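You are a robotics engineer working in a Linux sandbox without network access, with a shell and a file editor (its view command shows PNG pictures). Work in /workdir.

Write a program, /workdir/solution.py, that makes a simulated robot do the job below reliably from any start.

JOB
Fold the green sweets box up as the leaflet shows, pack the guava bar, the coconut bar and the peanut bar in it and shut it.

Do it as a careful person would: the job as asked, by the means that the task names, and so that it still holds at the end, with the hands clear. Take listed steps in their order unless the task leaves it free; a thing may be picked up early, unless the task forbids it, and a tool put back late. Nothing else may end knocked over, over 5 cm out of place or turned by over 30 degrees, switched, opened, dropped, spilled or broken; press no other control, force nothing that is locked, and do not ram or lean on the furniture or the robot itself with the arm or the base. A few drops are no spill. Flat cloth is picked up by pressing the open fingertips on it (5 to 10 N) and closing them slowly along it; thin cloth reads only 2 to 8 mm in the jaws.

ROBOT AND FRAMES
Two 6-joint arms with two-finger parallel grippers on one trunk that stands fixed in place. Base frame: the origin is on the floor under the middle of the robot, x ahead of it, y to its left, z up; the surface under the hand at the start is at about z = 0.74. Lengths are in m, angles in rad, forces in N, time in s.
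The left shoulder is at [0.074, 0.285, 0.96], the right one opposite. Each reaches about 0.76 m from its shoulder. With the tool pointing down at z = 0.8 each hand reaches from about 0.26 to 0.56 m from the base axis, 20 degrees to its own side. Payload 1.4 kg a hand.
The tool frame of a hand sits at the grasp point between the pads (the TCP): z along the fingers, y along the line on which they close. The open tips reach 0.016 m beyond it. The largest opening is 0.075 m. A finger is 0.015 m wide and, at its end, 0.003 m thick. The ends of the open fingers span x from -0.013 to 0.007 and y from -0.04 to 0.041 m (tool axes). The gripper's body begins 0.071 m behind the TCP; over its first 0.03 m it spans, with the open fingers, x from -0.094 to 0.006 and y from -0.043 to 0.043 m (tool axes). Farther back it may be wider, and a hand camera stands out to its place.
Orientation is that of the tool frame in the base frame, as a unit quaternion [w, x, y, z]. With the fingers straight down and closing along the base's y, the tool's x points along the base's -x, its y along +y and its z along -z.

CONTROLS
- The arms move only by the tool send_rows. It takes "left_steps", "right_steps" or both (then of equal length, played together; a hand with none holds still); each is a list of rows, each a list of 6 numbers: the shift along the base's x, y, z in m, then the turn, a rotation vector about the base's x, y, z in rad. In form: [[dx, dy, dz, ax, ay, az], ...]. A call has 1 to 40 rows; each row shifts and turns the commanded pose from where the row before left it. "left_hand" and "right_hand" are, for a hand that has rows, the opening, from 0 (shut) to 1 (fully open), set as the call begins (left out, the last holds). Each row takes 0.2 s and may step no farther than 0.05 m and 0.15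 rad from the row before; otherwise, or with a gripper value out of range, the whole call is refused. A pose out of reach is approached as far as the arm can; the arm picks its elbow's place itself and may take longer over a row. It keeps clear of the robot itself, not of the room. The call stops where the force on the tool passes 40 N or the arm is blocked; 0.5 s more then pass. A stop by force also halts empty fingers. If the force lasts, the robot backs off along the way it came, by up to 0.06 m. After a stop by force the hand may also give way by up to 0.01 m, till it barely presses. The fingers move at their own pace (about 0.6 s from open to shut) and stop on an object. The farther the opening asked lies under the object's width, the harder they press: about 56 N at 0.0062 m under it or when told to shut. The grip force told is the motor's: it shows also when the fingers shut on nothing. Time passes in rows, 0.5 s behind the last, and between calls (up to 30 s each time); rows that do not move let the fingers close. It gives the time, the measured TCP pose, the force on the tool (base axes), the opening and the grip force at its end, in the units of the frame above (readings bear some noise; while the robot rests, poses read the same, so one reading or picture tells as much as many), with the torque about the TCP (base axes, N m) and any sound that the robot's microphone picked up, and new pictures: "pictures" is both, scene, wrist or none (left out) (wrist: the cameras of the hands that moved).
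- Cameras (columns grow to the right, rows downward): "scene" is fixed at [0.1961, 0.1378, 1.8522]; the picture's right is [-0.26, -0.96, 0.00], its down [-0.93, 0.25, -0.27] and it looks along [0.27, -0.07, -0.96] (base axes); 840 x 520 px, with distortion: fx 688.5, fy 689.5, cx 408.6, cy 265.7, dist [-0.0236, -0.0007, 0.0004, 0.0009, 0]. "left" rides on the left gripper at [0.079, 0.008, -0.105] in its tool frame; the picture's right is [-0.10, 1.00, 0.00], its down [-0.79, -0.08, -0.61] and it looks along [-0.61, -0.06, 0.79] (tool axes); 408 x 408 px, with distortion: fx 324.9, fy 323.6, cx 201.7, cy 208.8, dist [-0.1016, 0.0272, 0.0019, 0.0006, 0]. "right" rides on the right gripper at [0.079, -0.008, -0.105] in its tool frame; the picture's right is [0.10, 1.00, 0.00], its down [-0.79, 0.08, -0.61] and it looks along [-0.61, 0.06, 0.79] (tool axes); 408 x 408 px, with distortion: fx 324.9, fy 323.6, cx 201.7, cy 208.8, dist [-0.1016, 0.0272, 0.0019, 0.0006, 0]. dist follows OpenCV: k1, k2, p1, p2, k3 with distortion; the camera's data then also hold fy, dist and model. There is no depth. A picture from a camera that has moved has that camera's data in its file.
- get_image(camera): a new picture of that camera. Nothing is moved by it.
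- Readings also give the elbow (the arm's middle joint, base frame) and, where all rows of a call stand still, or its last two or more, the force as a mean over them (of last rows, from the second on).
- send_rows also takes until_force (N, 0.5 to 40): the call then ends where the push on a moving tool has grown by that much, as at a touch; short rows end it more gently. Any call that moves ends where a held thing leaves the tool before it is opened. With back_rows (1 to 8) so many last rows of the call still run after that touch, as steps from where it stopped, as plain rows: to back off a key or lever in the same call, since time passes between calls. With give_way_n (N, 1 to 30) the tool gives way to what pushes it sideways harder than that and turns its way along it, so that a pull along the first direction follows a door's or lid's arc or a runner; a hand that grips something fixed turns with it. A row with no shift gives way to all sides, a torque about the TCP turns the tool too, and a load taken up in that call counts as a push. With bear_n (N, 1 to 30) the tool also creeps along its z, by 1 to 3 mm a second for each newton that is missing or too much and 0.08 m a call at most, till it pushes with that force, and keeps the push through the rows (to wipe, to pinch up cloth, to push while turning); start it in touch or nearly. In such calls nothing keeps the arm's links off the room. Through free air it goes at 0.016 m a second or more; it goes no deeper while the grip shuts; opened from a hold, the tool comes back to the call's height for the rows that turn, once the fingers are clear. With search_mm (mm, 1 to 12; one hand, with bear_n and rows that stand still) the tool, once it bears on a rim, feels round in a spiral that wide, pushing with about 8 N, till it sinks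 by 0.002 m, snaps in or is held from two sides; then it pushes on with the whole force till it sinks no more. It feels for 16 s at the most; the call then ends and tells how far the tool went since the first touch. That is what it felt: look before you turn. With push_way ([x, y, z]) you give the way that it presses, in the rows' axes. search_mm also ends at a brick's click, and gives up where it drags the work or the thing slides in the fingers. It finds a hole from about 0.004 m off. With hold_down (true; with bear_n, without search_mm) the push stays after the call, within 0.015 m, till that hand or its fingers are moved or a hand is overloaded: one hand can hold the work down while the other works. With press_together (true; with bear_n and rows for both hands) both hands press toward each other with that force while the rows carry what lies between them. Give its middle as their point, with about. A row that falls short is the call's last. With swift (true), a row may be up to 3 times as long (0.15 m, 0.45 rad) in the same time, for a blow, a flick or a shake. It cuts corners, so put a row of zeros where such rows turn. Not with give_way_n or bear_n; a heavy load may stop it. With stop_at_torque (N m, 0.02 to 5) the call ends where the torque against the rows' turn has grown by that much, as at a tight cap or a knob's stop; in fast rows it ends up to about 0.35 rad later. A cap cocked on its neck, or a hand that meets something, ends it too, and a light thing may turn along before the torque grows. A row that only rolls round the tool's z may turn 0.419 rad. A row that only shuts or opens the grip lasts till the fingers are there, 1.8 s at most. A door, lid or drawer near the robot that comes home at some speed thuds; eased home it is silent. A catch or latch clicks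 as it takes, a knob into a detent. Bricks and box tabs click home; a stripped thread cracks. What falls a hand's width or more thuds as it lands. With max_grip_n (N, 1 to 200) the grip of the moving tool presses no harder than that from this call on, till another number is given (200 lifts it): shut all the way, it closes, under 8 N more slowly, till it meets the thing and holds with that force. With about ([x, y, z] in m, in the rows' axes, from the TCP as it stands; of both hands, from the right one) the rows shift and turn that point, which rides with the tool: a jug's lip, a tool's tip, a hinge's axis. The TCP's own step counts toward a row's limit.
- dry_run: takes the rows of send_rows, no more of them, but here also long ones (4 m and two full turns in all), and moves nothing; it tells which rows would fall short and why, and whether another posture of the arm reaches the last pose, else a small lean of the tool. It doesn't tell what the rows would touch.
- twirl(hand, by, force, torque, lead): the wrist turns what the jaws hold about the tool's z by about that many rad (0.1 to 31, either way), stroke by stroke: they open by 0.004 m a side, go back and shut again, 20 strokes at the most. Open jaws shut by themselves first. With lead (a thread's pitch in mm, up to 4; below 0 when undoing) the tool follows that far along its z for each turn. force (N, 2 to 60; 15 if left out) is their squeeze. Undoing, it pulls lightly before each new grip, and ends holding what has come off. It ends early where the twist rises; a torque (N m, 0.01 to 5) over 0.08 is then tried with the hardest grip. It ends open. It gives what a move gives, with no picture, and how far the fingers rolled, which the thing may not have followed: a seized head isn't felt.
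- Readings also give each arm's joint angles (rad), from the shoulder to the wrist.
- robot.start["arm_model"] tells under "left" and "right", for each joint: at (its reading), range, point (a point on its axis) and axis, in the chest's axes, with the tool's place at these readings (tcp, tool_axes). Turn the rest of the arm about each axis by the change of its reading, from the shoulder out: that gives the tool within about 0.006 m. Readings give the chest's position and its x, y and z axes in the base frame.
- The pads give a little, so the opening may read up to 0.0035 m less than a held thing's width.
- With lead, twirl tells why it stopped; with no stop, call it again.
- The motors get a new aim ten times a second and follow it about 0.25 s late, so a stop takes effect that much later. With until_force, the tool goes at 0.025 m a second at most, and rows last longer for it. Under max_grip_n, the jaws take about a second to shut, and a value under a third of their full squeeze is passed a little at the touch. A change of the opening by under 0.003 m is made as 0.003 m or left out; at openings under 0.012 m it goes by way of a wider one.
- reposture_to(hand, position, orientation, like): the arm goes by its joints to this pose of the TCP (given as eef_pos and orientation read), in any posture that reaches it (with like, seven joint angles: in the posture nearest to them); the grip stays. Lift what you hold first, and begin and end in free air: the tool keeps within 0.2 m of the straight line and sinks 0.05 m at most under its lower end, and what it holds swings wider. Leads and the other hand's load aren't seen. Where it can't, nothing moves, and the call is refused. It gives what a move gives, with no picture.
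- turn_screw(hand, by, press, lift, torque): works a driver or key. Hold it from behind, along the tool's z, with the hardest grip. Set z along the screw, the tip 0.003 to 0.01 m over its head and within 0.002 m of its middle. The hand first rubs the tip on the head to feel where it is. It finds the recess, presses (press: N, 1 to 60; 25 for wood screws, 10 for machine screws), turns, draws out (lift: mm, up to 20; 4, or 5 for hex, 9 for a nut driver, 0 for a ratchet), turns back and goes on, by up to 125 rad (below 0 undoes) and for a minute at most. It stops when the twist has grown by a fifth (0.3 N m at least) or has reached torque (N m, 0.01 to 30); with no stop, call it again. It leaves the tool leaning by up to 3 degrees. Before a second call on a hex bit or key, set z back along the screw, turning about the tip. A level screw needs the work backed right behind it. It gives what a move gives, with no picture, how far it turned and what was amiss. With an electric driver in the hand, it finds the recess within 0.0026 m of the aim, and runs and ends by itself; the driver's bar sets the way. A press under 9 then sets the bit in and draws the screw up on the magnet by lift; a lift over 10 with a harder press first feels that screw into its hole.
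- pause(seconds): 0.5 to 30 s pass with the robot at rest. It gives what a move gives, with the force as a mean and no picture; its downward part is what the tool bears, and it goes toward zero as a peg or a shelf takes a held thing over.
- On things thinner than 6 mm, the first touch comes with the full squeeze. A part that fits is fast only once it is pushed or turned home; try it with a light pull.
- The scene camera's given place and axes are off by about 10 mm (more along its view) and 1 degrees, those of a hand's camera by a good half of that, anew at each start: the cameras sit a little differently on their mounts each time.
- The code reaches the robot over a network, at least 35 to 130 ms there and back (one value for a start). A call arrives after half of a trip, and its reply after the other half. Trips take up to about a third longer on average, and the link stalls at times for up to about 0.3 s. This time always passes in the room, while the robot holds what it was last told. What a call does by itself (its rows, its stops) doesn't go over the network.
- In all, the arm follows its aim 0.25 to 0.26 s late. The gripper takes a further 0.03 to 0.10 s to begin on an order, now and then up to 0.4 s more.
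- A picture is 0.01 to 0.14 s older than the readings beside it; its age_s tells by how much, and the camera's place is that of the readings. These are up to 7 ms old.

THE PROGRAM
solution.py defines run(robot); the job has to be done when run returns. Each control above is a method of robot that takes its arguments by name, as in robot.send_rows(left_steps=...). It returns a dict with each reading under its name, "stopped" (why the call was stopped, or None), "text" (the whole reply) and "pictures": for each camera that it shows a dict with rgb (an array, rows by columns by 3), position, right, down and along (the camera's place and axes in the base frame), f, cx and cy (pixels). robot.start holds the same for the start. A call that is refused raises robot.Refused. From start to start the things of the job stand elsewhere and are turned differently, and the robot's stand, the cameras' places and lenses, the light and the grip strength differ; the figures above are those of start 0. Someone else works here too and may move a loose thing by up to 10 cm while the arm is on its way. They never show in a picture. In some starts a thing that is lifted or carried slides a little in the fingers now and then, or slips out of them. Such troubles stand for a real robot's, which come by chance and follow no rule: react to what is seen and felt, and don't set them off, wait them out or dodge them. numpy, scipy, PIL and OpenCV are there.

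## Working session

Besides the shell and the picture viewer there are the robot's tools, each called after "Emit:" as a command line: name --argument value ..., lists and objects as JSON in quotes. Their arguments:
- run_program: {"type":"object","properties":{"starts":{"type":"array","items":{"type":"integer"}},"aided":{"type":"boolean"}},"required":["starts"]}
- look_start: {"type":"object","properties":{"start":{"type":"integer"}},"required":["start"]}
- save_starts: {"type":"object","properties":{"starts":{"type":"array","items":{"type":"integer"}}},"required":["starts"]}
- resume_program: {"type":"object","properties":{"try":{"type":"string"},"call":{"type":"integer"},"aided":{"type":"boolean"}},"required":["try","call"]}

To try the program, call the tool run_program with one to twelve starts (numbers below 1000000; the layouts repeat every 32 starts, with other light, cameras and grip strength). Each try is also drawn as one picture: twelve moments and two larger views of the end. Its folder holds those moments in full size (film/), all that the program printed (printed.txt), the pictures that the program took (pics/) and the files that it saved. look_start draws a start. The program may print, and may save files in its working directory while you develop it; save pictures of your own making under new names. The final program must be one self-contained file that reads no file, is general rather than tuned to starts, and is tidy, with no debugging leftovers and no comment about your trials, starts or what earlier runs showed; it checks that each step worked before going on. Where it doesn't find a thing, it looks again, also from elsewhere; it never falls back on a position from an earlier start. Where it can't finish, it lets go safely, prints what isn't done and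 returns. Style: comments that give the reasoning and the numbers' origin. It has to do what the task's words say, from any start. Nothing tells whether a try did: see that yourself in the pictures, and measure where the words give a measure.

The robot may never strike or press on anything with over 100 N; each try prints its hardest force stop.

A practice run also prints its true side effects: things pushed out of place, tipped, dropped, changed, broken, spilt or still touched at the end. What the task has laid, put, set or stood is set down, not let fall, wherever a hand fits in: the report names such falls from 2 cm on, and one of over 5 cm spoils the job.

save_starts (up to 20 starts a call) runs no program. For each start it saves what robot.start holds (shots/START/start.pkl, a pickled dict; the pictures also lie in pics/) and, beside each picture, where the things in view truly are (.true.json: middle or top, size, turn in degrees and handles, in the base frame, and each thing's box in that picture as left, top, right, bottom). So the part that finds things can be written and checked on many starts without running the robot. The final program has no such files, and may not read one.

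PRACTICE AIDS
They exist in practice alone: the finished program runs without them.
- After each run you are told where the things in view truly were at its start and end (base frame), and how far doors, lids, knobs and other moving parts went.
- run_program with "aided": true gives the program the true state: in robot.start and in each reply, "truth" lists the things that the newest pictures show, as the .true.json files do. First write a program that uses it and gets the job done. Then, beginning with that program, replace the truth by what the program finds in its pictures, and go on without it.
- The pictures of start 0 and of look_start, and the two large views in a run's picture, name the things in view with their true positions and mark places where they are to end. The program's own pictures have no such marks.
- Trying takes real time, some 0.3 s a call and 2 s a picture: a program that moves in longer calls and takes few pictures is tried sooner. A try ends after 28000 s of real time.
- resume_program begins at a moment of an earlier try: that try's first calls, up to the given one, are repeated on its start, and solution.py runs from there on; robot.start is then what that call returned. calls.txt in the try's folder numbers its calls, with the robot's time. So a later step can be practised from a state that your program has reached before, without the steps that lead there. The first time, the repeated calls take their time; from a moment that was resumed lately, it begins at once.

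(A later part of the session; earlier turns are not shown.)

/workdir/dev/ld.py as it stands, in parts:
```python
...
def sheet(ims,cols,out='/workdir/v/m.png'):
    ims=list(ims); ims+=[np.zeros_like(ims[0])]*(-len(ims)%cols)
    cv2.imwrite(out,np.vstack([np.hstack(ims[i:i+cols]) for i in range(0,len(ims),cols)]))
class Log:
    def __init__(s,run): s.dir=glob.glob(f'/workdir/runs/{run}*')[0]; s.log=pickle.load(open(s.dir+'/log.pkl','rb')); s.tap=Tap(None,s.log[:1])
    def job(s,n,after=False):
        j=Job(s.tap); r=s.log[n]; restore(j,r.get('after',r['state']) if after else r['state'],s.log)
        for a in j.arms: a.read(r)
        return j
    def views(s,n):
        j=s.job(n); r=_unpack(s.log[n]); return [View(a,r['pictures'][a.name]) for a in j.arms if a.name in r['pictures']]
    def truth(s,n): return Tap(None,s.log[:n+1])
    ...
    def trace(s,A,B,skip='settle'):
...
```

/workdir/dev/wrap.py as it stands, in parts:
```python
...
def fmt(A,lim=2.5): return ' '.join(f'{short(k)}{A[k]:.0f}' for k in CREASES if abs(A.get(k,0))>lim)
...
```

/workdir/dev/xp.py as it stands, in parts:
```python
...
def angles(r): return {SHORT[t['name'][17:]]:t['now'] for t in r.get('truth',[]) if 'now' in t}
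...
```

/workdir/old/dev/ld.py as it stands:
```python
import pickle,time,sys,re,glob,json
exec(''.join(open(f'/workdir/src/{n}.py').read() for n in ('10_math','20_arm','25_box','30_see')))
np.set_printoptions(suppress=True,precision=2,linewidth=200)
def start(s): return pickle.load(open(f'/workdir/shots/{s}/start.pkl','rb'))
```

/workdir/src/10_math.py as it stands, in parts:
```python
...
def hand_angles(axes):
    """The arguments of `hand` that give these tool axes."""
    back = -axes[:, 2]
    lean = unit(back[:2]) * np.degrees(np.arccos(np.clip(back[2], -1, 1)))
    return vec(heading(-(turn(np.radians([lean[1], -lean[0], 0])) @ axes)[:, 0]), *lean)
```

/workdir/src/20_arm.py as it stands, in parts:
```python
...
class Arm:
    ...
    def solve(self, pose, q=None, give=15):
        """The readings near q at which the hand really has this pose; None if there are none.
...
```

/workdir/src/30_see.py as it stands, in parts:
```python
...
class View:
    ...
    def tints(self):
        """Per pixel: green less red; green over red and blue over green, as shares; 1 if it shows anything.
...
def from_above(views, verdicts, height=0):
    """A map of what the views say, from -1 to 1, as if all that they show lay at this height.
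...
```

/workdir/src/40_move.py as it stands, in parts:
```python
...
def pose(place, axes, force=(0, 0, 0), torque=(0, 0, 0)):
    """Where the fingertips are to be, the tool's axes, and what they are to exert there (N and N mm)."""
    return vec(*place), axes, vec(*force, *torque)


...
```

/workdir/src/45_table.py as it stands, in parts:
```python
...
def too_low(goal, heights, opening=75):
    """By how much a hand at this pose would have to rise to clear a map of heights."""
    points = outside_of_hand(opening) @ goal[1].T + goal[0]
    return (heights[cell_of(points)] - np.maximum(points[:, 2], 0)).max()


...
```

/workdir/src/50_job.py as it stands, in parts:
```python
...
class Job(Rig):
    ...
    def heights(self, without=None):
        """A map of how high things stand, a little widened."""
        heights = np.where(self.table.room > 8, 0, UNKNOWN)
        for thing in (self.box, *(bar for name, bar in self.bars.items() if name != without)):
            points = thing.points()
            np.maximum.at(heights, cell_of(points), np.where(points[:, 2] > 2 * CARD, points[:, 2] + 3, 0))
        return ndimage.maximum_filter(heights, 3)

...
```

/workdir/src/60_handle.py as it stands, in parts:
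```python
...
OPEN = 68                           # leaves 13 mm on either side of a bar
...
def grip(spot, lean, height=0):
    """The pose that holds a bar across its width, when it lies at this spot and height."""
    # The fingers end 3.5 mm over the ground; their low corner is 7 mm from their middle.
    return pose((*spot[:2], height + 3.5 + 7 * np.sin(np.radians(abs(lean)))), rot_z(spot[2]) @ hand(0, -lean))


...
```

Emit:
run_program --starts '[1,35,45,51,52,53]' --aided true

```text
start 1: the program ran to its end; ended at 1174 s after 518 calls; force stops 0; side effects: none; picture: runs/063_start1/film.png
truly, at the start (base frame, m): green sweets box middle [0.397, -0.125, 0.741], turned -85.0 degrees; guava bar middle [0.289, 0.051, 0.748], turned -112.0 degrees; green sweets box inside top [0.401, -0.124, 0.743], turned -85.0 degrees; coconut bar middle [0.457, -0.449, 0.748], turned -177.0 degrees; peanut bar middle [0.494, 0.129, 0.748], turned 110.0 degrees; green sweets box right front ear middle [0.32, -0.237, 0.741], turned to -0.0 degrees (shut 90.0, open 0.0); green sweets box right outer wall middle [0.407, -0.239, 0.741], turned to -0.0 degrees (shut 90.0, open 0.0); green sweets box right wall top middle [0.41, -0.274, 0.741], turned to 0.0 degrees (shut 90.0, open 0.0); green sweets box right inner wall middle [0.413, -0.308, 0.741], turned to 0.0 degrees (shut 90.0, open 0.0); green sweets box front wall middle [0.31, -0.132, 0.741], turned to 0.0 degrees (shut 90.0, open 0.0); green sweets box right back ear middle [0.492, -0.222, 0.741], turned to 0.0 degrees (shut 90.0, open 0.0); green sweets box back wall middle [0.485, -0.117, 0.741], turned to -0.0 degrees (shut 90.0, open 0.0); green sweets box right lid wing middle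 [0.579, -0.204, 0.741], turned to 0.0 degrees (shut 90.0, open 0.0); green sweets box left front ear middle [0.301, -0.028, 0.741], turned to -0.0 degrees (shut 90.0, open 0.0); green sweets box left outer wall middle [0.387, -0.01, 0.741], turned to -0.0 degrees (shut 90.0, open 0.0); green sweets box lid middle [0.571, -0.11, 0.741], turned to -0.0 degrees (shut 90.0, open 0.0)
truly, at the end (base frame, m): green sweets box right wall top middle [0.403, -0.145, 0.805], turned to 80.6 degrees (shut 90.0, open 0.0); green sweets box left wall top middle [0.405, 0.015, 0.805], turned to 81.8 degrees (shut 90.0, open 0.0); green sweets box right outer wall middle [0.403, -0.149, 0.773], turned to 89.6 degrees (shut 90.0, open 0.0); green sweets box right lid wing middle [0.404, -0.138, 0.779], turned to 89.1 degrees (shut 90.0, open 0.0); green sweets box left outer wall middle [0.405, 0.018, 0.773], turned to 89.6 degrees (shut 90.0, open 0.0); green sweets box right inner wall middle [0.403, -0.142, 0.775], turned to 98.6 degrees (shut 90.0, open 0.0); green sweets box left lid wing middle [0.406, 0.007, 0.779], turned to 89.1 degrees (shut 90.0, open 0.0); green sweets box left inner wall middle [0.405, 0.011, 0.774], turned to 97.5 degrees (shut 90.0, open 0.0); green sweets box lid middle [0.404, -0.065, 0.802], turned to 91.4 degrees (shut 90.0, open 0.0); green sweets box front wall middle [0.347, -0.065, 0.773], turned to 89.3 degrees (shut 90.0, open 0.0); green sweets box tuck flap middle [0.35, -0.065, 0.772], turned to 88.2 degrees (shut 90.0, open 0.0); green sweets box back wall middle [0.46, -0.066, 0.773], turned to 91.0 degrees (shut 90.0, open 0.0); leaflet middle [0.689, 0.231, 0.873], turned -81.0 degrees
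truly, parts that move: green sweets box right front ear turns from 90 (shut) to 0 (open) degrees: -0 at the start, -30.3 to 170.9 on the way, 89.6 at the end; green sweets box right outer wall turns from 90 (shut) to 0 (open) degrees: -0 at the start, -0.1 to 90.4 on the way, 89.6 at the end; green sweets box right wall top turns from 90 (shut) to 0 (open) degrees: 0 at the start, 0 to 98.6 on the way, 80.6 at the end; green sweets box right inner wall turns from 90 (shut) to 0 (open) degrees: 0 at the start, 0 to 111.4 on the way, 98.6 at the end; green sweets box front wall turns from 90 (shut) to 0 (open) degrees: 0 at the start, 0 to 149 on the way, 89.3 at the end; green sweets box right back ear turns from 90 (shut) to 0 (open) degrees: 0 at the start, -20.4 to 161.2 on the way, 89.5 at the end; green sweets box back wall turns from 90 (shut) to 0 (open) degrees: -0 at the start, -0.1 to 145.4 on the way, 91 at the end; green sweets box right lid wing turns from 90 (shut) to 0 (open) degrees: 0 at the start, -1.4 to 166.1 on the way, 89.1 at the end
troubles 0 | The box is folded, packed and shut.

start 35: the program ran to its end; ended at 1305 s after 545 calls; force stops 0; side effects: none; picture: runs/063_start35/film.png
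truly, at the start (base frame, m): green sweets box middle [0.322, -0.055, 0.741], turned -79.0 degrees; guava bar middle [0.497, 0.176, 0.748], turned -38.0 degrees; green sweets box inside top [0.325, -0.055, 0.743], turned -79.0 degrees; coconut bar middle [0.351, -0.364, 0.748], turned -8.0 degrees; peanut bar middle [0.4, 0.282, 0.748], turned -146.0 degrees; green sweets box left wall top middle [0.292, 0.092, 0.741], turned to 0.0 degrees (shut 90.0, open 0.0); green sweets box left outer wall middle [0.299, 0.057, 0.741], turned to -0.0 degrees (shut 90.0, open 0.0); green sweets box left inner wall middle [0.286, 0.125, 0.741], turned to 0.0 degrees (shut 90.0, open 0.0); green sweets box right outer wall middle [0.344, -0.168, 0.741], turned to -0.0 degrees (shut 90.0, open 0.0); green sweets box left back ear middle [0.386, 0.065, 0.741], turned to 0.0 degrees (shut 90.0, open 0.0); green sweets box right front ear middle [0.257, -0.175, 0.741], turned to -0.0 degrees (shut 90.0, open 0.0); green sweets box right wall top middle [0.351, -0.202, 0.741], turned to 0.0 degrees (shut 90.0, open 0.0); green sweets box front wall middle [0.236, -0.072, 0.741], turned to 0.0 degrees (shut 90.0, open 0.0); green sweets box right inner wall middle [0.358, -0.236, 0.741], turned to 0.0 degrees (shut 90.0, open 0.0); green sweets box right back ear middle [0.427, -0.141, 0.741], turned to 0.0 degrees (shut 90.0, open 0.0); green sweets box left front ear middle [0.216, 0.031, 0.741], turned to -0.0 degrees (shut 90.0, open 0.0)
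truly, at the end (base frame, m): green sweets box right wall top middle [0.395, -0.124, 0.805], turned to 80.7 degrees (shut 90.0, open 0.0); green sweets box left wall top middle [0.4, 0.036, 0.805], turned to 80.0 degrees (shut 90.0, open 0.0); green sweets box right outer wall middle [0.395, -0.127, 0.773], turned to 89.6 degrees (shut 90.0, open 0.0); green sweets box left outer wall middle [0.4, 0.04, 0.773], turned to 89.6 degrees (shut 90.0, open 0.0); green sweets box left lid wing middle [0.4, 0.029, 0.779], turned to 89.1 degrees (shut 90.0, open 0.0); green sweets box right lid wing middle [0.396, -0.116, 0.779], turned to 89.5 degrees (shut 90.0, open 0.0); green sweets box right inner wall middle [0.395, -0.12, 0.775], turned to 98.5 degrees (shut 90.0, open 0.0); green sweets box left inner wall middle [0.399, 0.033, 0.775], turned to 99.3 degrees (shut 90.0, open 0.0); green sweets box lid middle [0.398, -0.044, 0.802], turned to 91.2 degrees (shut 90.0, open 0.0); green sweets box front wall middle [0.341, -0.042, 0.773], turned to 89.2 degrees (shut 90.0, open 0.0); green sweets box tuck flap middle [0.344, -0.042, 0.772], turned to 88.3 degrees (shut 90.0, open 0.0); green sweets box back wall middle [0.453, -0.045, 0.773], turned to 91.2 degrees (shut 90.0, open 0.0)
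truly, parts that move: green sweets box left wall top turns from 90 (shut) to 0 (open) degrees: 0 at the start, 0 to 98.9 on the way, 80 at the end; green sweets box left outer wall turns from 90 (shut) to 0 (open) degrees: -0 at the start, -0.1 to 90.4 on the way, 89.6 at the end; green sweets box left inner wall turns from 90 (shut) to 0 (open) degrees: 0 at the start, 0 to 111.2 on the way, 99.3 at the end; green sweets box right outer wall turns from 90 (shut) to 0 (open) degrees: -0 at the start, -0.1 to 90.5 on the way, 89.6 at the end; green sweets box left back ear turns from 90 (shut) to 0 (open) degrees: 0 at the start, -16.4 to 161 on the way, 89.5 at the end; green sweets box right front ear turns from 90 (shut) to 0 (open) degrees: -0 at the start, -39.9 to 171.5 on the way, 89.5 at the end; green sweets box right wall top turns from 90 (shut) to 0 (open) degrees: 0 at the start, -0.2 to 99 on the way, 80.7 at the end; green sweets box front wall turns from 90 (shut) to 0 (open) degrees: 0 at the start, 0 to 151.4 on the way, 89.2 at the end
troubles 0 | The box is folded, packed and shut.

start 45: the program ran to its end; ended at 1191 s after 478 calls; force stops 0; side effects: none; picture: runs/063_start45/film.png
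truly, at the start (base frame, m): green sweets box middle [0.436, 0.035, 0.741], turned -11.0 degrees; guava bar middle [0.327, 0.295, 0.748], turned 75.0 degrees; green sweets box inside top [0.437, 0.039, 0.743], turned -11.0 degrees; coconut bar middle [0.404, -0.253, 0.748], turned -81.0 degrees; peanut bar middle [0.503, 0.389, 0.748], turned 114.0 degrees; green sweets box left lid wing middle [0.377, 0.225, 0.741], turned to 0.0 degrees (shut 90.0, open 0.0); green sweets box left back ear middle [0.35, 0.141, 0.741], turned to 0.0 degrees (shut 90.0, open 0.0); green sweets box lid middle [0.47, 0.206, 0.741], turned to -0.0 degrees (shut 90.0, open 0.0); green sweets box back wall middle [0.453, 0.122, 0.741], turned to -0.0 degrees (shut 90.0, open 0.0); green sweets box left wall top middle [0.289, 0.064, 0.741], turned to -0.0 degrees (shut 90.0, open 0.0); green sweets box left outer wall middle [0.323, 0.057, 0.741], turned to -0.0 degrees (shut 90.0, open 0.0); green sweets box left inner wall middle [0.256, 0.071, 0.741], turned to -0.0 degrees (shut 90.0, open 0.0); green sweets box left front ear middle [0.316, -0.029, 0.741], turned to -0.0 degrees (shut 90.0, open 0.0); green sweets box tuck flap middle [0.486, 0.287, 0.741], turned to -0.0 degrees (shut 90.0, open 0.0); green sweets box front wall middle [0.419, -0.051, 0.741], turned to 0.0 degrees (shut 90.0, open 0.0); green sweets box right lid wing middle [0.564, 0.188, 0.741], turned to 0.0 degrees (shut 90.0, open 0.0)
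truly, at the end (base frame, m): green sweets box middle [0.425, -0.035, 0.741], turned -93.0 degrees; guava bar middle [0.37, 0.303, 0.748], turned 0.0 degrees; green sweets box inside top [0.429, -0.035, 0.743], turned -93.0 degrees; coconut bar middle [0.367, -0.452, 0.748], turned 0.0 degrees; peanut bar middle [0.503, 0.389, 0.748], turned 114.0 degrees; green sweets box right lid wing middle [0.479, -0.133, 0.86], turned to -1.3 degrees (shut 90.0, open 0.0); green sweets box right wall top middle [0.421, -0.115, 0.805], turned to 80.4 degrees (shut 90.0, open 0.0); green sweets box right outer wall middle [0.421, -0.118, 0.773], turned to 89.6 degrees (shut 90.0, open 0.0); green sweets box right inner wall middle [0.421, -0.111, 0.775], turned to 98.9 degrees (shut 90.0, open 0.0); green sweets box tuck flap middle [0.476, -0.037, 0.941], turned to 17.9 degrees (shut 90.0, open 0.0); green sweets box left lid wing middle [0.487, 0.057, 0.86], turned to 0.4 degrees (shut 90.0, open 0.0); green sweets box left wall top middle [0.428, 0.045, 0.805], turned to 80.4 degrees (shut 90.0, open 0.0); green sweets box lid middle [0.483, -0.038, 0.859], turned to -0.4 degrees (shut 90.0, open 0.0); green sweets box left outer wall middle [0.429, 0.048, 0.773], turned to 89.6 degrees (shut 90.0, open 0.0); green sweets box front wall middle [0.368, -0.032, 0.773], turned to 90.1 degrees (shut 90.0, open 0.0); green sweets box left inner wall middle [0.428, 0.041, 0.775], turned to 98.8 degrees (shut 90.0, open 0.0)
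truly, parts that move: green sweets box left lid wing turns from 90 (shut) to 0 (open) degrees: 0 at the start, 0 to 0.5 on the way, 0.4 at the end; green sweets box left back ear turns from 90 (shut) to 0 (open) degrees: 0 at the start, -21.6 to 160.4 on the way, 89.5 at the end; green sweets box lid turns from 90 (shut) to 0 (open) degrees: -0 at the start, -11.8 to 12.2 on the way, -0.4 at the end; green sweets box back wall turns from 90 (shut) to 0 (open) degrees: -0 at the start, -0.1 to 145.9 on the way, 89.2 at the end; green sweets box left wall top turns from 90 (shut) to 0 (open) degrees: -0 at the start, -0 to 99.3 on the way, 80.4 at the end; green sweets box left outer wall turns from 90 (shut) to 0 (open) degrees: -0 at the start, -0.1 to 90.4 on the way, 89.6 at the end; green sweets box left inner wall turns from 90 (shut) to 0 (open) degrees: -0 at the start, -0.1 to 108.6 on the way, 98.8 at the end; green sweets box left front ear turns from 90 (shut) to 0 (open) degrees: -0 at the start, -31.6 to 168.5 on the way, 89.5 at the end
troubles 6 | Stopped: it did not work to pack the guava bar. Not done: pack the bars; shut the box.

start 51: the program ran to its end; ended at 1124 s after 523 calls; force stops 0; side effects: none; picture: runs/063_start51/film.png
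truly, at the start (base frame, m): green sweets box middle [0.377, 0.029, 0.741], turned -168.0 degrees; guava bar middle [0.243, 0.183, 0.748], turned 176.0 degrees; green sweets box inside top [0.378, 0.025, 0.743], turned -168.0 degrees; coconut bar middle [0.35, -0.376, 0.748], turned 84.0 degrees; peanut bar middle [0.383, 0.284, 0.748], turned 40.0 degrees; green sweets box front wall middle [0.359, 0.115, 0.741], turned to 0.0 degrees (shut 90.0, open 0.0); green sweets box right front ear middle [0.256, 0.093, 0.741], turned to -0.0 degrees (shut 90.0, open 0.0); green sweets box right back ear middle [0.292, -0.077, 0.741], turned to 0.0 degrees (shut 90.0, open 0.0); green sweets box left front ear middle [0.462, 0.135, 0.741], turned to -0.0 degrees (shut 90.0, open 0.0); green sweets box right lid wing middle [0.319, -0.161, 0.741], turned to 0.0 degrees (shut 90.0, open 0.0); green sweets box right wall top middle [0.23, -0.001, 0.741], turned to 0.0 degrees (shut 90.0, open 0.0); green sweets box right inner wall middle [0.197, -0.008, 0.741], turned to 0.0 degrees (shut 90.0, open 0.0); green sweets box right outer wall middle [0.264, 0.006, 0.741], turned to -0.0 degrees (shut 90.0, open 0.0); green sweets box back wall middle [0.395, -0.057, 0.741], turned to -0.0 degrees (shut 90.0, open 0.0); green sweets box lid middle [0.412, -0.142, 0.741], turned to -0.0 degrees (shut 90.0, open 0.0); green sweets box left outer wall middle [0.489, 0.053, 0.741], turned to -0.0 degrees (shut 90.0, open 0.0)
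truly, at the end (base frame, m): green sweets box right wall top middle [0.412, -0.084, 0.805], turned to 81.0 degrees (shut 90.0, open 0.0); green sweets box left wall top middle [0.408, 0.076, 0.805], turned to 80.7 degrees (shut 90.0, open 0.0); green sweets box right outer wall middle [0.412, -0.088, 0.773], turned to 89.6 degrees (shut 90.0, open 0.0); green sweets box right lid wing middle [0.413, -0.076, 0.779], turned to 89.5 degrees (shut 90.0, open 0.0); green sweets box right inner wall middle [0.412, -0.081, 0.775], turned to 98.2 degrees (shut 90.0, open 0.0); green sweets box left outer wall middle [0.408, 0.079, 0.773], turned to 89.6 degrees (shut 90.0, open 0.0); green sweets box left lid wing middle [0.41, 0.068, 0.779], turned to 89.1 degrees (shut 90.0, open 0.0); green sweets box left inner wall middle [0.408, 0.072, 0.775], turned to 98.5 degrees (shut 90.0, open 0.0); green sweets box lid middle [0.411, -0.004, 0.802], turned to 91.4 degrees (shut 90.0, open 0.0); green sweets box front wall middle [0.353, -0.006, 0.773], turned to 89.3 degrees (shut 90.0, open 0.0); green sweets box tuck flap middle [0.356, -0.005, 0.772], turned to 88.2 degrees (shut 90.0, open 0.0); green sweets box back wall middle [0.466, -0.003, 0.773], turned to 91.1 degrees (shut 90.0, open 0.0); leaflet middle [0.728, 0.313, 0.873], turned -85.0 degrees
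truly, parts that move: green sweets box front wall turns from 90 (shut) to 0 (open) degrees: 0 at the start, 0 to 149.2 on the way, 89.3 at the end; green sweets box right front ear turns from 90 (shut) to 0 (open) degrees: -0 at the start, -31.2 to 172 on the way, 89.5 at the end; green sweets box right back ear turns from 90 (shut) to 0 (open) degrees: 0 at the start, -22.8 to 161.7 on the way, 89.5 at the end; green sweets box left front ear turns from 90 (shut) to 0 (open) degrees: -0 at the start, -31.2 to 172 on the way, 89.5 at the end; green sweets box right lid wing turns from 90 (shut) to 0 (open) degrees: 0 at the start, -1.4 to 169 on the way, 89.5 at the end; green sweets box right wall top turns from 90 (shut) to 0 (open) degrees: 0 at the start, -0.1 to 99.2 on the way, 81 at the end; green sweets box right inner wall turns from 90 (shut) to 0 (open) degrees: 0 at the start, -0.1 to 108.3 on the way, 98.2 at the end; green sweets box right outer wall turns from 90 (shut) to 0 (open) degrees: -0 at the start, -0.2 to 90.5 on the way, 89.6 at the end
troubles 0 | The box is folded, packed and shut.

start 52: the program ran to its end; ended at 669 s after 261 calls; force stops 0; side effects: none; picture: runs/063_start52/film.png
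truly, at the start (base frame, m): green sweets box middle [0.443, -0.073, 0.741], turned -145.0 degrees; guava bar middle [0.396, 0.278, 0.748], turned 142.0 degrees; green sweets box inside top [0.445, -0.077, 0.743], turned -145.0 degrees; coconut bar middle [0.444, -0.359, 0.748], turned 152.0 degrees; peanut bar middle [0.647, 0.157, 0.748], turned -88.0 degrees; green sweets box right wall top middle [0.32, -0.159, 0.741], turned to 0.0 degrees (shut 90.0, open 0.0); green sweets box right outer wall middle [0.349, -0.139, 0.741], turned to -0.0 degrees (shut 90.0, open 0.0); green sweets box right inner wall middle [0.292, -0.179, 0.741], turned to 0.0 degrees (shut 90.0, open 0.0); green sweets box right front ear middle [0.307, -0.063, 0.741], turned to -0.0 degrees (shut 90.0, open 0.0); green sweets box right back ear middle [0.407, -0.204, 0.741], turned to 0.0 degrees (shut 90.0, open 0.0); green sweets box front wall middle [0.393, -0.002, 0.741], turned to 0.0 degrees (shut 90.0, open 0.0); green sweets box left front ear middle [0.479, 0.058, 0.741], turned to -0.0 degrees (shut 90.0, open 0.0); green sweets box back wall middle [0.494, -0.146, 0.741], turned to -0.0 degrees (shut 90.0, open 0.0); green sweets box right lid wing middle [0.465, -0.271, 0.741], turned to 0.0 degrees (shut 90.0, open 0.0); green sweets box left outer wall middle [0.537, -0.007, 0.741], turned to -0.0 degrees (shut 90.0, open 0.0); green sweets box lid middle [0.543, -0.216, 0.741], turned to -0.0 degrees (shut 90.0, open 0.0)
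truly, at the end (base frame, m): green sweets box middle [0.45, -0.024, 0.742], turned -86.0 degrees; guava bar middle [0.371, 0.316, 0.748], turned 180.0 degrees; green sweets box inside top [0.454, -0.023, 0.743], turned -86.0 degrees; coconut bar middle [0.366, -0.423, 0.748], turned 179.0 degrees; peanut bar middle [0.647, 0.157, 0.748], turned -88.0 degrees; green sweets box right inner wall middle [0.462, -0.207, 0.743], turned to 1.1 degrees (shut 90.0, open 0.0); green sweets box left inner wall middle [0.438, 0.16, 0.742], turned to -0.0 degrees (shut 90.0, open 0.0); green sweets box right wall top middle [0.459, -0.173, 0.742], turned to 1.0 degrees (shut 90.0, open 0.0); green sweets box right front ear middle [0.414, -0.103, 0.777], turned to 97.7 degrees (shut 90.0, open 0.0); green sweets box left wall top middle [0.44, 0.126, 0.742], turned to 1.2 degrees (shut 90.0, open 0.0); green sweets box right outer wall middle [0.457, -0.138, 0.742], turned to 0.0 degrees (shut 90.0, open 0.0); green sweets box left front ear middle [0.371, 0.075, 0.769], turned to -16.6 degrees (shut 90.0, open 0.0); green sweets box right lid wing middle [0.54, -0.113, 0.856], turned to 0.1 degrees (shut 90.0, open 0.0); green sweets box left lid wing middle [0.528, 0.077, 0.856], turned to 0.2 degrees (shut 90.0, open 0.0); green sweets box right back ear middle [0.52, -0.124, 0.771], turned to 0.0 degrees (shut 90.0, open 0.0); green sweets box left outer wall middle [0.442, 0.091, 0.741], turned to -0.0 degrees (shut 90.0, open 0.0)
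truly, parts that move: green sweets box right wall top turns from 90 (shut) to 0 (open) degrees: 0 at the start, -0.1 to 3 on the way, 1 at the end; green sweets box right outer wall turns from 90 (shut) to 0 (open) degrees: -0 at the start, -7.4 to 0.3 on the way, 0 at the end; green sweets box right inner wall turns from 90 (shut) to 0 (open) degrees: 0 at the start, -0.1 to 1.3 on the way, 1.1 at the end; green sweets box right front ear turns from 90 (shut) to 0 (open) degrees: -0 at the start, -34.3 to 172 on the way, 97.7 at the end; green sweets box right back ear turns from 90 (shut) to 0 (open) degrees: 0 at the start, -14.7 to 0.7 on the way, 0 at the end; green sweets box front wall turns from 90 (shut) to 0 (open) degrees: 0 at the start, 0 to 149.9 on the way, 74.3 at the end; green sweets box left front ear turns from 90 (shut) to 0 (open) degrees: -0 at the start, -34.3 to 0.1 on the way, -16.6 at the end; green sweets box back wall turns from 90 (shut) to 0 (open) degrees: -0 at the start, -0.1 to 143.2 on the way, 76.2 at the end
troubles 5 | Stopped: it did not work to fold the ears in. Not done: fold the side walls; pack the bars; shut the box.

start 53: the program ran to its end; ended at 1302 s after 590 calls; force stops 0; side effects: none; picture: runs/063_start53/film.png
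truly, at the start (base frame, m): green sweets box middle [0.401, -0.271, 0.741], turned -36.0 degrees; guava bar middle [0.295, 0.026, 0.748], turned -142.0 degrees; green sweets box inside top [0.403, -0.268, 0.743], turned -36.0 degrees; coconut bar middle [0.431, -0.466, 0.748], turned 173.0 degrees; peanut bar middle [0.39, 0.193, 0.748], turned -109.0 degrees; green sweets box left front ear middle [0.265, -0.28, 0.741], turned to -0.0 degrees (shut 90.0, open 0.0); green sweets box front wall middle [0.349, -0.342, 0.741], turned to 0.0 degrees (shut 90.0, open 0.0); green sweets box left outer wall middle [0.307, -0.204, 0.741], turned to -0.0 degrees (shut 90.0, open 0.0); green sweets box left wall top middle [0.279, -0.184, 0.741], turned to 0.0 degrees (shut 90.0, open 0.0); green sweets box left inner wall middle [0.251, -0.164, 0.741], turned to 0.0 degrees (shut 90.0, open 0.0); green sweets box left back ear middle [0.366, -0.14, 0.741], turned to 0.0 degrees (shut 90.0, open 0.0); green sweets box left lid wing middle [0.426, -0.074, 0.741], turned to 0.0 degrees (shut 90.0, open 0.0); green sweets box right front ear middle [0.435, -0.403, 0.741], turned to -0.0 degrees (shut 90.0, open 0.0); green sweets box back wall middle [0.452, -0.2, 0.741], turned to -0.0 degrees (shut 90.0, open 0.0); green sweets box right outer wall middle [0.494, -0.339, 0.741], turned to -0.0 degrees (shut 90.0, open 0.0); green sweets box lid middle [0.503, -0.13, 0.741], turned to -0.0 degrees (shut 90.0, open 0.0)
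truly, at the end (base frame, m): green sweets box right wall top middle [0.375, -0.15, 0.805], turned to 81.2 degrees (shut 90.0, open 0.0); green sweets box left wall top middle [0.383, 0.01, 0.805], turned to 80.9 degrees (shut 90.0, open 0.0); green sweets box right outer wall middle [0.375, -0.153, 0.773], turned to 89.6 degrees (shut 90.0, open 0.0); green sweets box right lid wing middle [0.377, -0.142, 0.779], turned to 89.7 degrees (shut 90.0, open 0.0); green sweets box right inner wall middle [0.375, -0.146, 0.775], turned to 98.1 degrees (shut 90.0, open 0.0); green sweets box left outer wall middle [0.383, 0.014, 0.773], turned to 89.6 degrees (shut 90.0, open 0.0); green sweets box left lid wing middle [0.384, 0.003, 0.779], turned to 89.1 degrees (shut 90.0, open 0.0); green sweets box left inner wall middle [0.383, 0.007, 0.775], turned to 98.4 degrees (shut 90.0, open 0.0); green sweets box lid middle [0.38, -0.07, 0.802], turned to 91.4 degrees (shut 90.0, open 0.0); green sweets box front wall middle [0.322, -0.067, 0.773], turned to 89.3 degrees (shut 90.0, open 0.0); green sweets box tuck flap middle [0.325, -0.067, 0.772], turned to 88.2 degrees (shut 90.0, open 0.0); green sweets box back wall middle [0.435, -0.072, 0.773], turned to 91.0 degrees (shut 90.0, open 0.0); leaflet middle [0.706, 0.212, 0.873], turned -107.0 degrees
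truly, parts that move: green sweets box left front ear turns from 90 (shut) to 0 (open) degrees: -0 at the start, -37.8 to 168.6 on the way, 89.5 at the end; green sweets box front wall turns from 90 (shut) to 0 (open) degrees: 0 at the start, -0.1 to 150.9 on the way, 89.3 at the end; green sweets box left outer wall turns from 90 (shut) to 0 (open) degrees: -0 at the start, -0.1 to 90.4 on the way, 89.6 at the end; green sweets box left wall top turns from 90 (shut) to 0 (open) degrees: 0 at the start, 0 to 99.3 on the way, 80.9 at the end; green sweets box left inner wall turns from 90 (shut) to 0 (open) degrees: 0 at the start, 0 to 108.6 on the way, 98.4 at the end; green sweets box left back ear turns from 90 (shut) to 0 (open) degrees: 0 at the start, -21.8 to 161.9 on the way, 89.5 at the end; green sweets box left lid wing turns from 90 (shut) to 0 (open) degrees: 0 at the start, 0 to 165.4 on the way, 89.1 at the end; green sweets box right front ear turns from 90 (shut) to 0 (open) degrees: -0 at the start, -37.8 to 172 on the way, 89.5 at the end
troubles 2 | The box is folded, packed and shut.
```

```bash
cd /workdir; for s in 45 52; do echo "== $s"; cat runs/063_start$s/full.txt | cut -c1-150; done; for s in 1 35 51 53; do echo "== $s"; grep -E "Trouble|STOP|!|lay blank|^W|lift|shut" runs/063_start$s/full.txt | cut -c1-150; done
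```

```text
== 45
cal 14 t42 432,37,-11 d-4,2,0 12
14 bars g(316,296,72) c(400,-256,-78) p(492,392,-66)
W [ 390.    0. -180.]
30 parked c 361,-455,0
(78/506) lay blank cros 35 t106 434,-79,-43 d-5,2,-0
lay blank cros 39 t137 392,-50,-102 d-5,0,0
(159/373) lay blank cros 43 t153 381,-10,-143 d-5,2,1
lay blank cros 47 t177 384,-10,-167 d-4,1,1
lay blank cros 51 t188 389,-2,-176 d-4,1,0
cal 81 t307 387,-2,-176 d-6,1,0 28
lift front's e 95 t346 386,-3,-175 d-5,2,1 F14
lift tuck's ed 105 t374 385,-5,-176 d-6,1,0 T19
raise walls 127 t432 389,-29,-175 d-4,-1,0 F89 B82 RFE-15 RBE-8 LFE-15 LBE-8
set box straig 147 t488 421,-38,-90 d-5,0,-0
fold ears in 166 t542 423,-37,-90 d-3,2,-0 F76 B63 RFE98 RBE90
fold ears in 191 t605 422,-38,-90 d-5,-0,-0 LFE96 LBE91
raise side 212 t650 422,-33,-89 d-4,2,1 F90 B67 RO35
242 heard click, click
fold side wall 250 t710 420,-32,-91 d-4,1,-0 B89 RFE90 RO90 RT80 RI99 LBE74
raise side 273 t752 420,-34,-92 d-4,0,-0 LBE85!74 LO36
296 heard click, click
fold side wall 304 t809 421,-34,-93 d-4,1,0 LFE90 LBE90 LO90 LT80 LI99
315 STOP carry:12 stopped in row 12 (left hand): the held thing left the tool; the commanded pose is now the measured one
Trouble on the way to pack the guava bar: a hand was stopped on its way.
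pack guava bar 324 t850 420,-34,-93 d-5,1,0
342 parked g 360,305,0
Trouble on the way to pack the guava bar: the guava bar is out of reach.
pack guava bar 348 t910 421,-34,-93 d-4,1,0
369 parked g 365,305,-1
Trouble on the way to pack the guava bar: the guava bar is out of reach.
pack guava bar 377 t973 420,-34,-93 d-5,1,0
398 parked g 361,306,0
Trouble on the way to pack the guava bar: the guava bar is out of reach.
pack guava bar 406 t1036 421,-34,-93 d-4,1,0
428 parked g 361,306,0
Trouble on the way to pack the guava bar: the guava bar is out of reach.
pack guava bar 437 t1100 421,-34,-93 d-4,1,0
457 parked g 361,305,0
Trouble on the way to pack the guava bar: the guava bar is out of reach.
pack guava bar 467 t1162 421,-34,-93 d-4,1,0
Stopped: it did not work to pack the guava bar. Not done: pack the bars; shut the box.
calls 478 t 1190.9
== 52
cal 14 t42 436,-74,-145 d-7,-1,0 11
14 bars g(384,280,-42) c(436,-360,-30) p(632,156,-90)
27 parked c 359,-426,-0
45 parked g 360,320,0
lay blank cros 49 t124 395,5,-170 d-7,1,0
lay blank cros 53 t135 390,18,-178 d-8,1,1
cal 82 t244 389,20,-178 d-9,3,1 27
Trouble on the way to lift the front's edge: the finger missed the card's edge.
lift front's e 98 t277 389,20,-178 d-9,3,1
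Trouble on the way to lift the front's edge: the finger missed the card's edge.
lift front's e 114 t307 388,20,-178 d-10,3,1
lift front's e 124 t335 387,19,-178 d-9,4,1 F14
lift tuck's ed 135 t363 387,17,-178 d-9,3,1 T16
raise walls 164 t426 389,-3,-176 d-8,3,1 F90 B80 RFE-17 LFE-17
169 bars g(356,320,0) c(360,-424,0) p(628,164,-90)d(-19,7)
set box straig 185 t483 421,-22,-90 d-7,2,1
fold ears in 206 t538 436,-19,-84 d-8,4,1 RFE17
Trouble on the way to fold the ears in: the right hand cannot reach [ 553. -172.  101.].
(574/113) fold ears in 229 t593 439,-20,-85 d-8,4,1 F74 RFE98
Trouble on the way to fold the ears in: the right hand cannot reach [ 555. -174.  101.].
(593/75) fold ears in 243 t625 440,-20,-85 d-8,3,1
Trouble on the way to fold the ears in: the right hand cannot reach [ 555. -174.  101.].
fold ears in 255 t652 442,-20,-86 d-8,4,0
Stopped: it did not work to fold the ears in. Not done: fold the side walls; pack the bars; shut the box.
calls 261 t 668.7
== 1
W [ 360.  -40. -180.]
(81/446) lay blank cros 68 t158 384,-128,-115 d-17,-8,-1
(84/466) lay blank cros 73 t188 353,-60,-153 d-15,-8,-1
lay blank cros 77 t215 351,-45,-170 d-14,-8,-1
lay blank cros 81 t226 357,-38,-178 d-13,-8,-1
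lift front's e 122 t377 354,-38,-178 d-15,-6,-1 F14
lift tuck's ed 134 t406 353,-40,-178 d-16,-7,-1 T18
raise side 300 t775 384,-74,-91 d-14,-8,-1 LBE85!74 LO36
shut lid 484 t1122 389,-73,-92 d-13,-8,-1 T43
shut lid 518 t1174 391,-74,-92 d-13,-9,-1 L91 T88
The box is folded, packed and shut.
== 35
W [ 360.  -20. -180.]
(67/426) lay blank cros 69 t160 327,-65,-94 d-10,-3,-2
(74/458) lay blank cros 73 t186 337,-66,-102 d-10,-3,-2
(45/465) lay blank cros 77 t216 348,-62,-114 d-9,-4,-2
(64/397) lay blank cros 81 t245 350,-58,-117 d-9,-3,-1
(65/451) lay blank cros 85 t276 343,-34,-148 d-9,-4,-1
lay blank cros 89 t304 347,-23,-168 d-8,-4,-1
lay blank cros 93 t317 354,-19,-177 d-10,-4,-2
lift front's e 133 t471 355,-19,-176 d-7,-3,-1 F14
lift tuck's ed 143 t499 355,-20,-176 d-7,-3,-1 T19
shut lid 510 t1249 389,-51,-92 d-5,-6,-1 T42
(432/52) shut lid 545 t1305 394,-50,-93 d-3,-6,-1 L91 T88
The box is folded, packed and shut.
== 51
lay blank cros 65 t154 388,16,-180 d7,-4,-2
lift front's e 104 t298 387,13,-180 d7,-6,-2 F13
lift tuck's ed 114 t326 387,13,180 d8,-7,-2 T18
raise side 222 t600 418,-13,-89 d8,-6,-1 F90 B68 RO35 RT13!1
raise side 286 t699 415,-14,-92 d9,-8,-2 LBE83!73 LO36
shut lid 485 t1067 423,-12,-90 d10,-9,-1 T44
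shut lid 523 t1124 422,-12,-90 d12,-8,-1 L91 T88
The box is folded, packed and shut.
== 53
W [ 350.  -40. -180.]
42 STOP carry:12 stopped in row 10 (left hand): the held thing left the tool; the commanded pose is now the measured one
Trouble on the way to move the peanut bar aside: a hand was stopped on its way.
lay blank cros 90 t209 403,-220,-84 d14,2,1
lay blank cros 94 t224 394,-168,-125 d13,2,0
lay blank cros 98 t242 350,-54,-160 d12,0,-0
lay blank cros 102 t257 350,-44,-174 d13,1,-0
lay blank cros 106 t268 351,-38,-178 d12,1,0
lift front's e 147 t422 350,-39,-177 d13,2,1 F13
lift tuck's ed 158 t450 349,-39,-177 d12,2,1 T19
432 STOP pick_up:20 stopped in row 3 (left hand): the held thing left the tool; the commanded pose is now the measured one
Trouble on the way to pack the peanut bar: a hand was stopped on its way.
shut lid 559 t1249 391,-69,-93 d16,2,1 T42
shut lid 590 t1302 397,-69,-93 d18,1,0 L91 T88
The box is folded, packed and shut.
```

```bash
cd /workdir && sed -i "s|s.dir=glob.glob(f'/workdir/runs/{run}\*')\[0\]|s.dir=sorted(glob.glob(f'/workdir/runs/{run}*'),key=len)[0]|" dev/ld.py && dev/x <<'E'
for run,a,b,name,side in (('063_start45',308,318,'guava','left'),('063_start53',36,44,'peanut','left'),('063_start53',427,434,'peanut','left')):
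    L=Log(run); print(run)
    for n in range(a,b):
        r=L.log[n]; t=L.truth(n).T[name+' bar']; j=L.job(n); arm=getattr(j,side)
        print(n,r['where'].split()[0],arm.pose()[0].round(),hand_angles(arm.pose()[1]).round(),r[side+'_grip_force'],round(arm.width,1),t['centre'],t['yaw'],t['tilt'],r.get('heard') or '')
L=Log('063_start45'); j=L.job(343); bar=j.bars['guava']; H=j.heights(without='guava')
for spot in (bar.spot,):
    for h in (0,60):
        g=grip(spot,32,h); arm=j.left
        print(h,too_low(g,H,OPEN),g[0]+g[1]@arm.bracket[0],arm.solve(g[:2],give=3) is not None)
print({k:b.spot for k,b in j.bars.items()})
E
```

```text
063_start45
308 settle:10 [317. 297.  29.] [ 74.  -8. -31.] 0.2 68.0 [0.327, 0.295, 0.748] 75.0 0 
309 settle:10 [319. 297.  29.] [ 75.  -8. -31.] 0.1 68.0 [0.327, 0.295, 0.748] 75.0 0 
310 settle:10 [320. 297.  30.] [ 75.  -8. -31.] 0.0 68.0 [0.327, 0.295, 0.748] 75.0 0 
311 pick_up:15 [320. 297.  30.] [ 75.  -8. -31.] 0.0 68.0 [0.327, 0.295, 0.748] 75.0 0 
312 pick_up:16 [322. 296.   9.] [ 75.  -8. -31.] 0.1 68.0 [0.327, 0.295, 0.748] 75.0 0 
313 pick_up:17 [320. 297.   8.] [ 75.  -8. -31.] 4.5 42.0 [0.328, 0.295, 0.748] 75.0 0 
314 pick_up:20 [324. 296.  39.] [ 75.  -9. -31.] 4.5 42.0 [0.331, 0.294, 0.78] 75.0 0 
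315 carry:12 [367. 214.  38.] [ 40. -25. -20.] 0.0 22.0 [0.354, 0.246, 0.748] 54.0 0 
316 release:2 [367. 214.  38.] [ 40. -25. -20.] 29.1 0.0 [0.354, 0.246, 0.748] 54.0 0 
317 settle:10 [367. 214.  38.] [ 40. -25. -20.] 29.3 0.0 [0.354, 0.246, 0.748] 54.0 0 
063_start53
36 settle:10 [399. 192.  25.] [71.  0. -0.] 0.0 68.1 [0.39, 0.193, 0.748] -109.0 0 
37 settle:10 [401. 193.  27.] [71.  0. -0.] 0.1 68.1 [0.39, 0.193, 0.748] -109.0 0 
38 pick_up:15 [401. 193.  27.] [71.  0. -0.] 0.1 68.1 [0.39, 0.193, 0.748] -109.0 0 
39 pick_up:16 [403. 192.   6.] [72. -0.  0.] 0.0 68.1 [0.39, 0.193, 0.748] -109.0 0 
40 pick_up:17 [402. 192.   4.] [72. -0.  0.] 6.2 41.7 [0.392, 0.192, 0.748] -108.0 0 
41 pick_up:20 [405. 192.  35.] [72. -1.  0.] 6.3 41.7 [0.395, 0.191, 0.778] -108.0 0 
42 carry:12 [375. 252.  34.] [20. -1. -0.] 0.1 25.8 [0.382, 0.217, 0.748] -146.0 0 
43 release:2 [375. 252.  34.] [20. -1. -0.] 0.0 5.4 [0.382, 0.217, 0.748] -146.0 0 
063_start53
427 settle:10 [362. 279.  32.] [  0. -32.  -0.] 0.0 67.8 [0.354, 0.272, 0.748] 179.0 0 
428 settle:10 [361. 277.  32.] [  0. -32.  -0.] 0.1 67.8 [0.354, 0.272, 0.748] 179.0 0 
429 pick_up:15 [361. 277.  32.] [  0. -32.  -0.] 0.2 67.8 [0.354, 0.272, 0.748] 179.0 0 
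430 pick_up:16 [358. 276.   7.] [ -1. -32.   1.] 0.1 67.8 [0.354, 0.272, 0.748] 179.0 0 
431 pick_up:17 [358. 275.   6.] [ -1. -32.   1.] 5.6 42.0 [0.354, 0.273, 0.748] 179.0 0 
432 pick_up:20 [364. 274.  40.] [ -1. -33.   1.] 0.0 12.6 [0.36, 0.271, 0.748] 179.0 0 
433 release:2 [364. 274.  40.] [ -1. -33.   1.] 12.5 0.0 [0.36, 0.271, 0.748] 179.0 0 
0 939.4601234560446 [228.4 312.4  67.8] True
60 879.4601234560446 [228.4 312.4 127.8] True
{'guava': array([360. , 304.5,   0.1]), 'coconut': array([ 360., -456.,    6.]), 'peanut': array([488., 392., -66.])}
```

```bash
cd /workdir && dev/x <<'E'
L=Log('063_start52'); L.trace(86,92); L.trace(104,108); L.trace(115,123); L.trace(186,206)
print(L.job(186).box.angles['front'],L.job(186).box.angles['back'],fmt(L.job(186).box.angles),fmt(L.truth(186).A))
E
```

```text
86 settle:10 L -28,-87,30 g -28,-87,31 F -1,2,0 w75 box 398,17,-179,1,0  
87 pry:18 L -27,-87,9 g -28,-87,7 F -0,-0,1 w75  
88 pry:20 L -24,-88,-0 g -28,-87,0 F -1,2,19 w74  
89 pry:21 L -25,-92,0 g -28,-87,0 F -0,-0,21 w61  
90 release:2 R 97,439,230 g 99,435,230 F 0,0,-1 w75  
91 settle:10 R 98,437,231 g 99,435,230 F 2,-1,-0 w75  
92 release:2 L -27,-94,4 g -28,-87,0 F 1,-2,6 w74  
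104 pry:20 L -24,-90,-0 g -28,-87,0 F -1,3,20 w74 box 398,17,-179,1,0  
105 pry:21 L -24,-90,0 g -28,-87,0 F 1,-1,21 w63 box 397,19,-179,1,0  
106 release:2 R 97,166,190 g 96,167,190 F -0,1,-0 w75  
107 rest:4 R 100,435,229 g 102,437,230 F 2,-1,-1 w75  
108 settle:10 R 102,437,229 g 102,437,230 F 2,-1,-0 w75  
115 pry:17 L -29,-84,35 g -28,-87,31 F -1,-0,1 w75 box 398,17,-179,1,0  
116 pry:17 L -29,-84,34 g -28,-87,31 F -1,-0,1 w75  
117 settle:10 L -27,-86,31 g -28,-87,31 F 1,-2,1 w75  
118 pry:18 L -28,-85,7 g -28,-87,7 F -0,-0,1 w75  
119 pry:20 L -25,-87,-1 g -28,-87,0 F 0,1,22 w74  
120 pry:21 L -26,-88,0 g -28,-87,0 F -0,-0,23 w69  
121 pry:24 L -27,-77,19 g -28,-79,25 F 0,-2,23 w59 F40  
122 pry:25 L -28,-83,27 g -28,-79,25 F 1,-2,13 w74 F14  
123 pry:26 L -29,-85,63 g -28,-87,63 F -3,2,0 w75 box 396,15,-179,1,0  
186 hold_down:2 L -125,-8,30 g -125,-8,28 F 1,1,1 w0 box 428,-24,-91,0,0  
187 hold_down:2 L -126,-8,29 g -125,-8,28 F 1,1,-0 w0  
188 hold_down:3 L -127,-11,3 g -125,-8,1 F -1,-1,21 w0  
189 fold_ears:15 R 141,-103,19 g 142,-103,21 F 1,0,1 w0  
190 fold_ears:15 R 142,-104,18 g 142,-103,21 F 0,-1,1 w0  
193 settle:10 R 143,-104,21 g 142,-103,21 F 1,-1,-2 w0  
194 fold_ears:16 R 110,-85,26 g 110,-88,22 F 1,-2,-0 w0  
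195 fold_ears:17 R 62,-63,27 g 46,-36,28 F 2,2,1 w0 F105 RFE30 RO-7 RT3 box 432,-23,-90,4,2  
196 fold_ears:20 R 139,-17,35 g 137,-18,30 F -0,-1,-1 w0 F90 RFE17 RO-1 box 444,-23,-85,1,0  
197 fold_ears:21 R 187,-13,102 g 187,-18,95 F -1,-1,-2 w0  
198 fold_ears:15 R 141,108,26 g 142,105,16 F 0,1,0 w0  
199 fold_ears:15  
200 settle:10 R 142,104,17 g 142,105,16 F -1,-5,1 w0  
201 fold_ears:16 R 125,95,16 g 110,90,19 F 4,1,-0 w0  
202 fold_ears:17 R 37,63,47 g 46,39,30 F 2,-1,0 w0  
203 fold_ears:20 R 139,25,36 g 137,21,34 F -1,-2,1 w0  
204 fold_ears:21 R 189,25,102 g 187,21,99 F 1,3,-1 w0  
205 lift_off:2 L -124,-4,64 g -124,-6,61 F -0,-2,-3 w0  
206 look:10 L -225,-92,193 g -226,-90,190 F 0,1,1 w75 R 227,-88,194 g 226,-90,190 F 1,2,2 w75  
84.06241448932029 77.5946579936481 F84 B78 T19 RFE-15 LFE-16 F86 B77 T17 RFE-17 LFE-17
```

```bash
cd /workdir && dev/x <<'E'
ims=[]
for run in ('063_start45','063_start35','063_start53','063_start1','063_start51','063_start52'):
    L=Log(run); j=L.job(16)
    vs=[v for k in range(2,6) for v in L.views(k)]
    for v in vs: v.arm.errors=getattr(j,v.arm.name).errors; v.arm.table_colour=getattr(j,v.arm.name).table_colour
    im=np.dstack([from_above(vs,[np.dstack([v.picture['rgb'][...,c].astype(np.float32),v.tints[...,3]]) for v in vs]) for c in (2,1,0)])
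    im=np.clip(im,0,255).astype(np.uint8); im=cv2.resize(im,None,fx=2,fy=2)
    for m,c in ((j.table.room>8,(0,0,255)),(j.table.support>15,(255,0,0))):
        cs,_=cv2.findContours(cv2.resize(m.astype(np.uint8),None,fx=2,fy=2),cv2.RETR_LIST,cv2.CHAIN_APPROX_NONE); cv2.drawContours(im,cs,-1,c,1)
    ims.append(im[::-1,::-1])
sheet(ims,2)
L=Log('063_start35'); L.trace(64,82)
E
```

```text
64 put_down:7 L -437,128,76 g -438,125,73 F -0,-1,-1 w58 box 322,-55,-79,0,0  
65 park:10 L -437,129,77 g -438,125,73 F -0,-0,-1 w68  
66 slide_blank:26 L -27,29,34 g -28,28,32 F 0,1,1 w0 R 69,72,35 g 70,70,32 F 0,1,0 w0  
67 slide_blank:27 L -27,30,6 g -28,29,2 F -0,0,10 w0 R 68,72,4 g 70,71,2 F 0,-0,9 w0  
68 slide_blank:28 L 17,93,66 g 14,93,62 F -1,-0,-2 w0 R 81,15,64 g 82,11,62 F -0,1,-2 w0 box 337,-62,-92,1,0  
69 look:10 L -33,-184,196 g -31,-186,190 F -0,1,0 w74 R 165,90,192 g 166,91,190 F -2,1,1 w75  
70 slide_blank:26 L -40,15,37 g -42,14,32 F -0,0,2 w0 R 54,72,34 g 56,70,32 F 1,-2,1 w0  
71 slide_blank:27 L -42,14,7 g -42,15,2 F -1,-0,9 w0 R 54,72,4 g 56,71,2 F 1,-1,9 w0  
72 slide_blank:28 L -23,94,65 g -27,94,62 F 0,-1,-1 w0 R 55,22,63 g 57,19,62 F 1,-1,-1 w0 box 347,-63,-100,0,0  
73 look:10 L 16,-191,193 g 16,-192,190 F 0,0,-0 w75 R 148,118,194 g 150,121,190 F -2,0,1 w75  
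74 slide_blank:26 L -53,-15,36 g -56,-14,32 F -1,0,1 w0 R 41,70,34 g 42,70,32 F 0,-1,1 w0  
75 slide_blank:27 L -55,-14,6 g -57,-13,2 F -1,-2,11 w0 R 39,71,4 g 41,71,2 F 1,3,9 w0  
76 slide_blank:28 L -63,95,65 g -65,94,62 F -0,-1,-1 w0 R 39,25,65 g 42,22,62 F 1,0,-1 w0 box 357,-58,-112,0,0  
77 look:10 L 47,-185,196 g 49,-186,190 F -1,1,1 w75 R 125,144,192 g 126,145,190 F -2,-1,0 w75  
78 slide_blank:26 L -24,-27,35 g -28,-28,32 F -0,0,1 w0 R 23,70,36 g 28,70,32 F 1,0,2 w0  
79 slide_blank:27 L -27,-28,7 g -30,-27,2 F -1,0,11 w0 R 24,69,4 g 27,70,2 F 2,-0,8 w0  
80 slide_blank:28 L -75,53,66 g -79,50,62 F 0,-2,-2 w0 R 30,28,64 g 32,26,62 F 1,-1,-1 w0 box 359,-55,-116,0,0  
81 look:10 L 79,-173,196 g 80,-175,190 F -1,1,1 w75 R 99,163,195 g 100,165,190 F -2,-1,0 w74  
82 slide_blank:26 L -53,-40,34 g -56,-42,32 F -0,0,0 w0 R 11,70,33 g 14,70,32 F 1,-1,1 w0  
```

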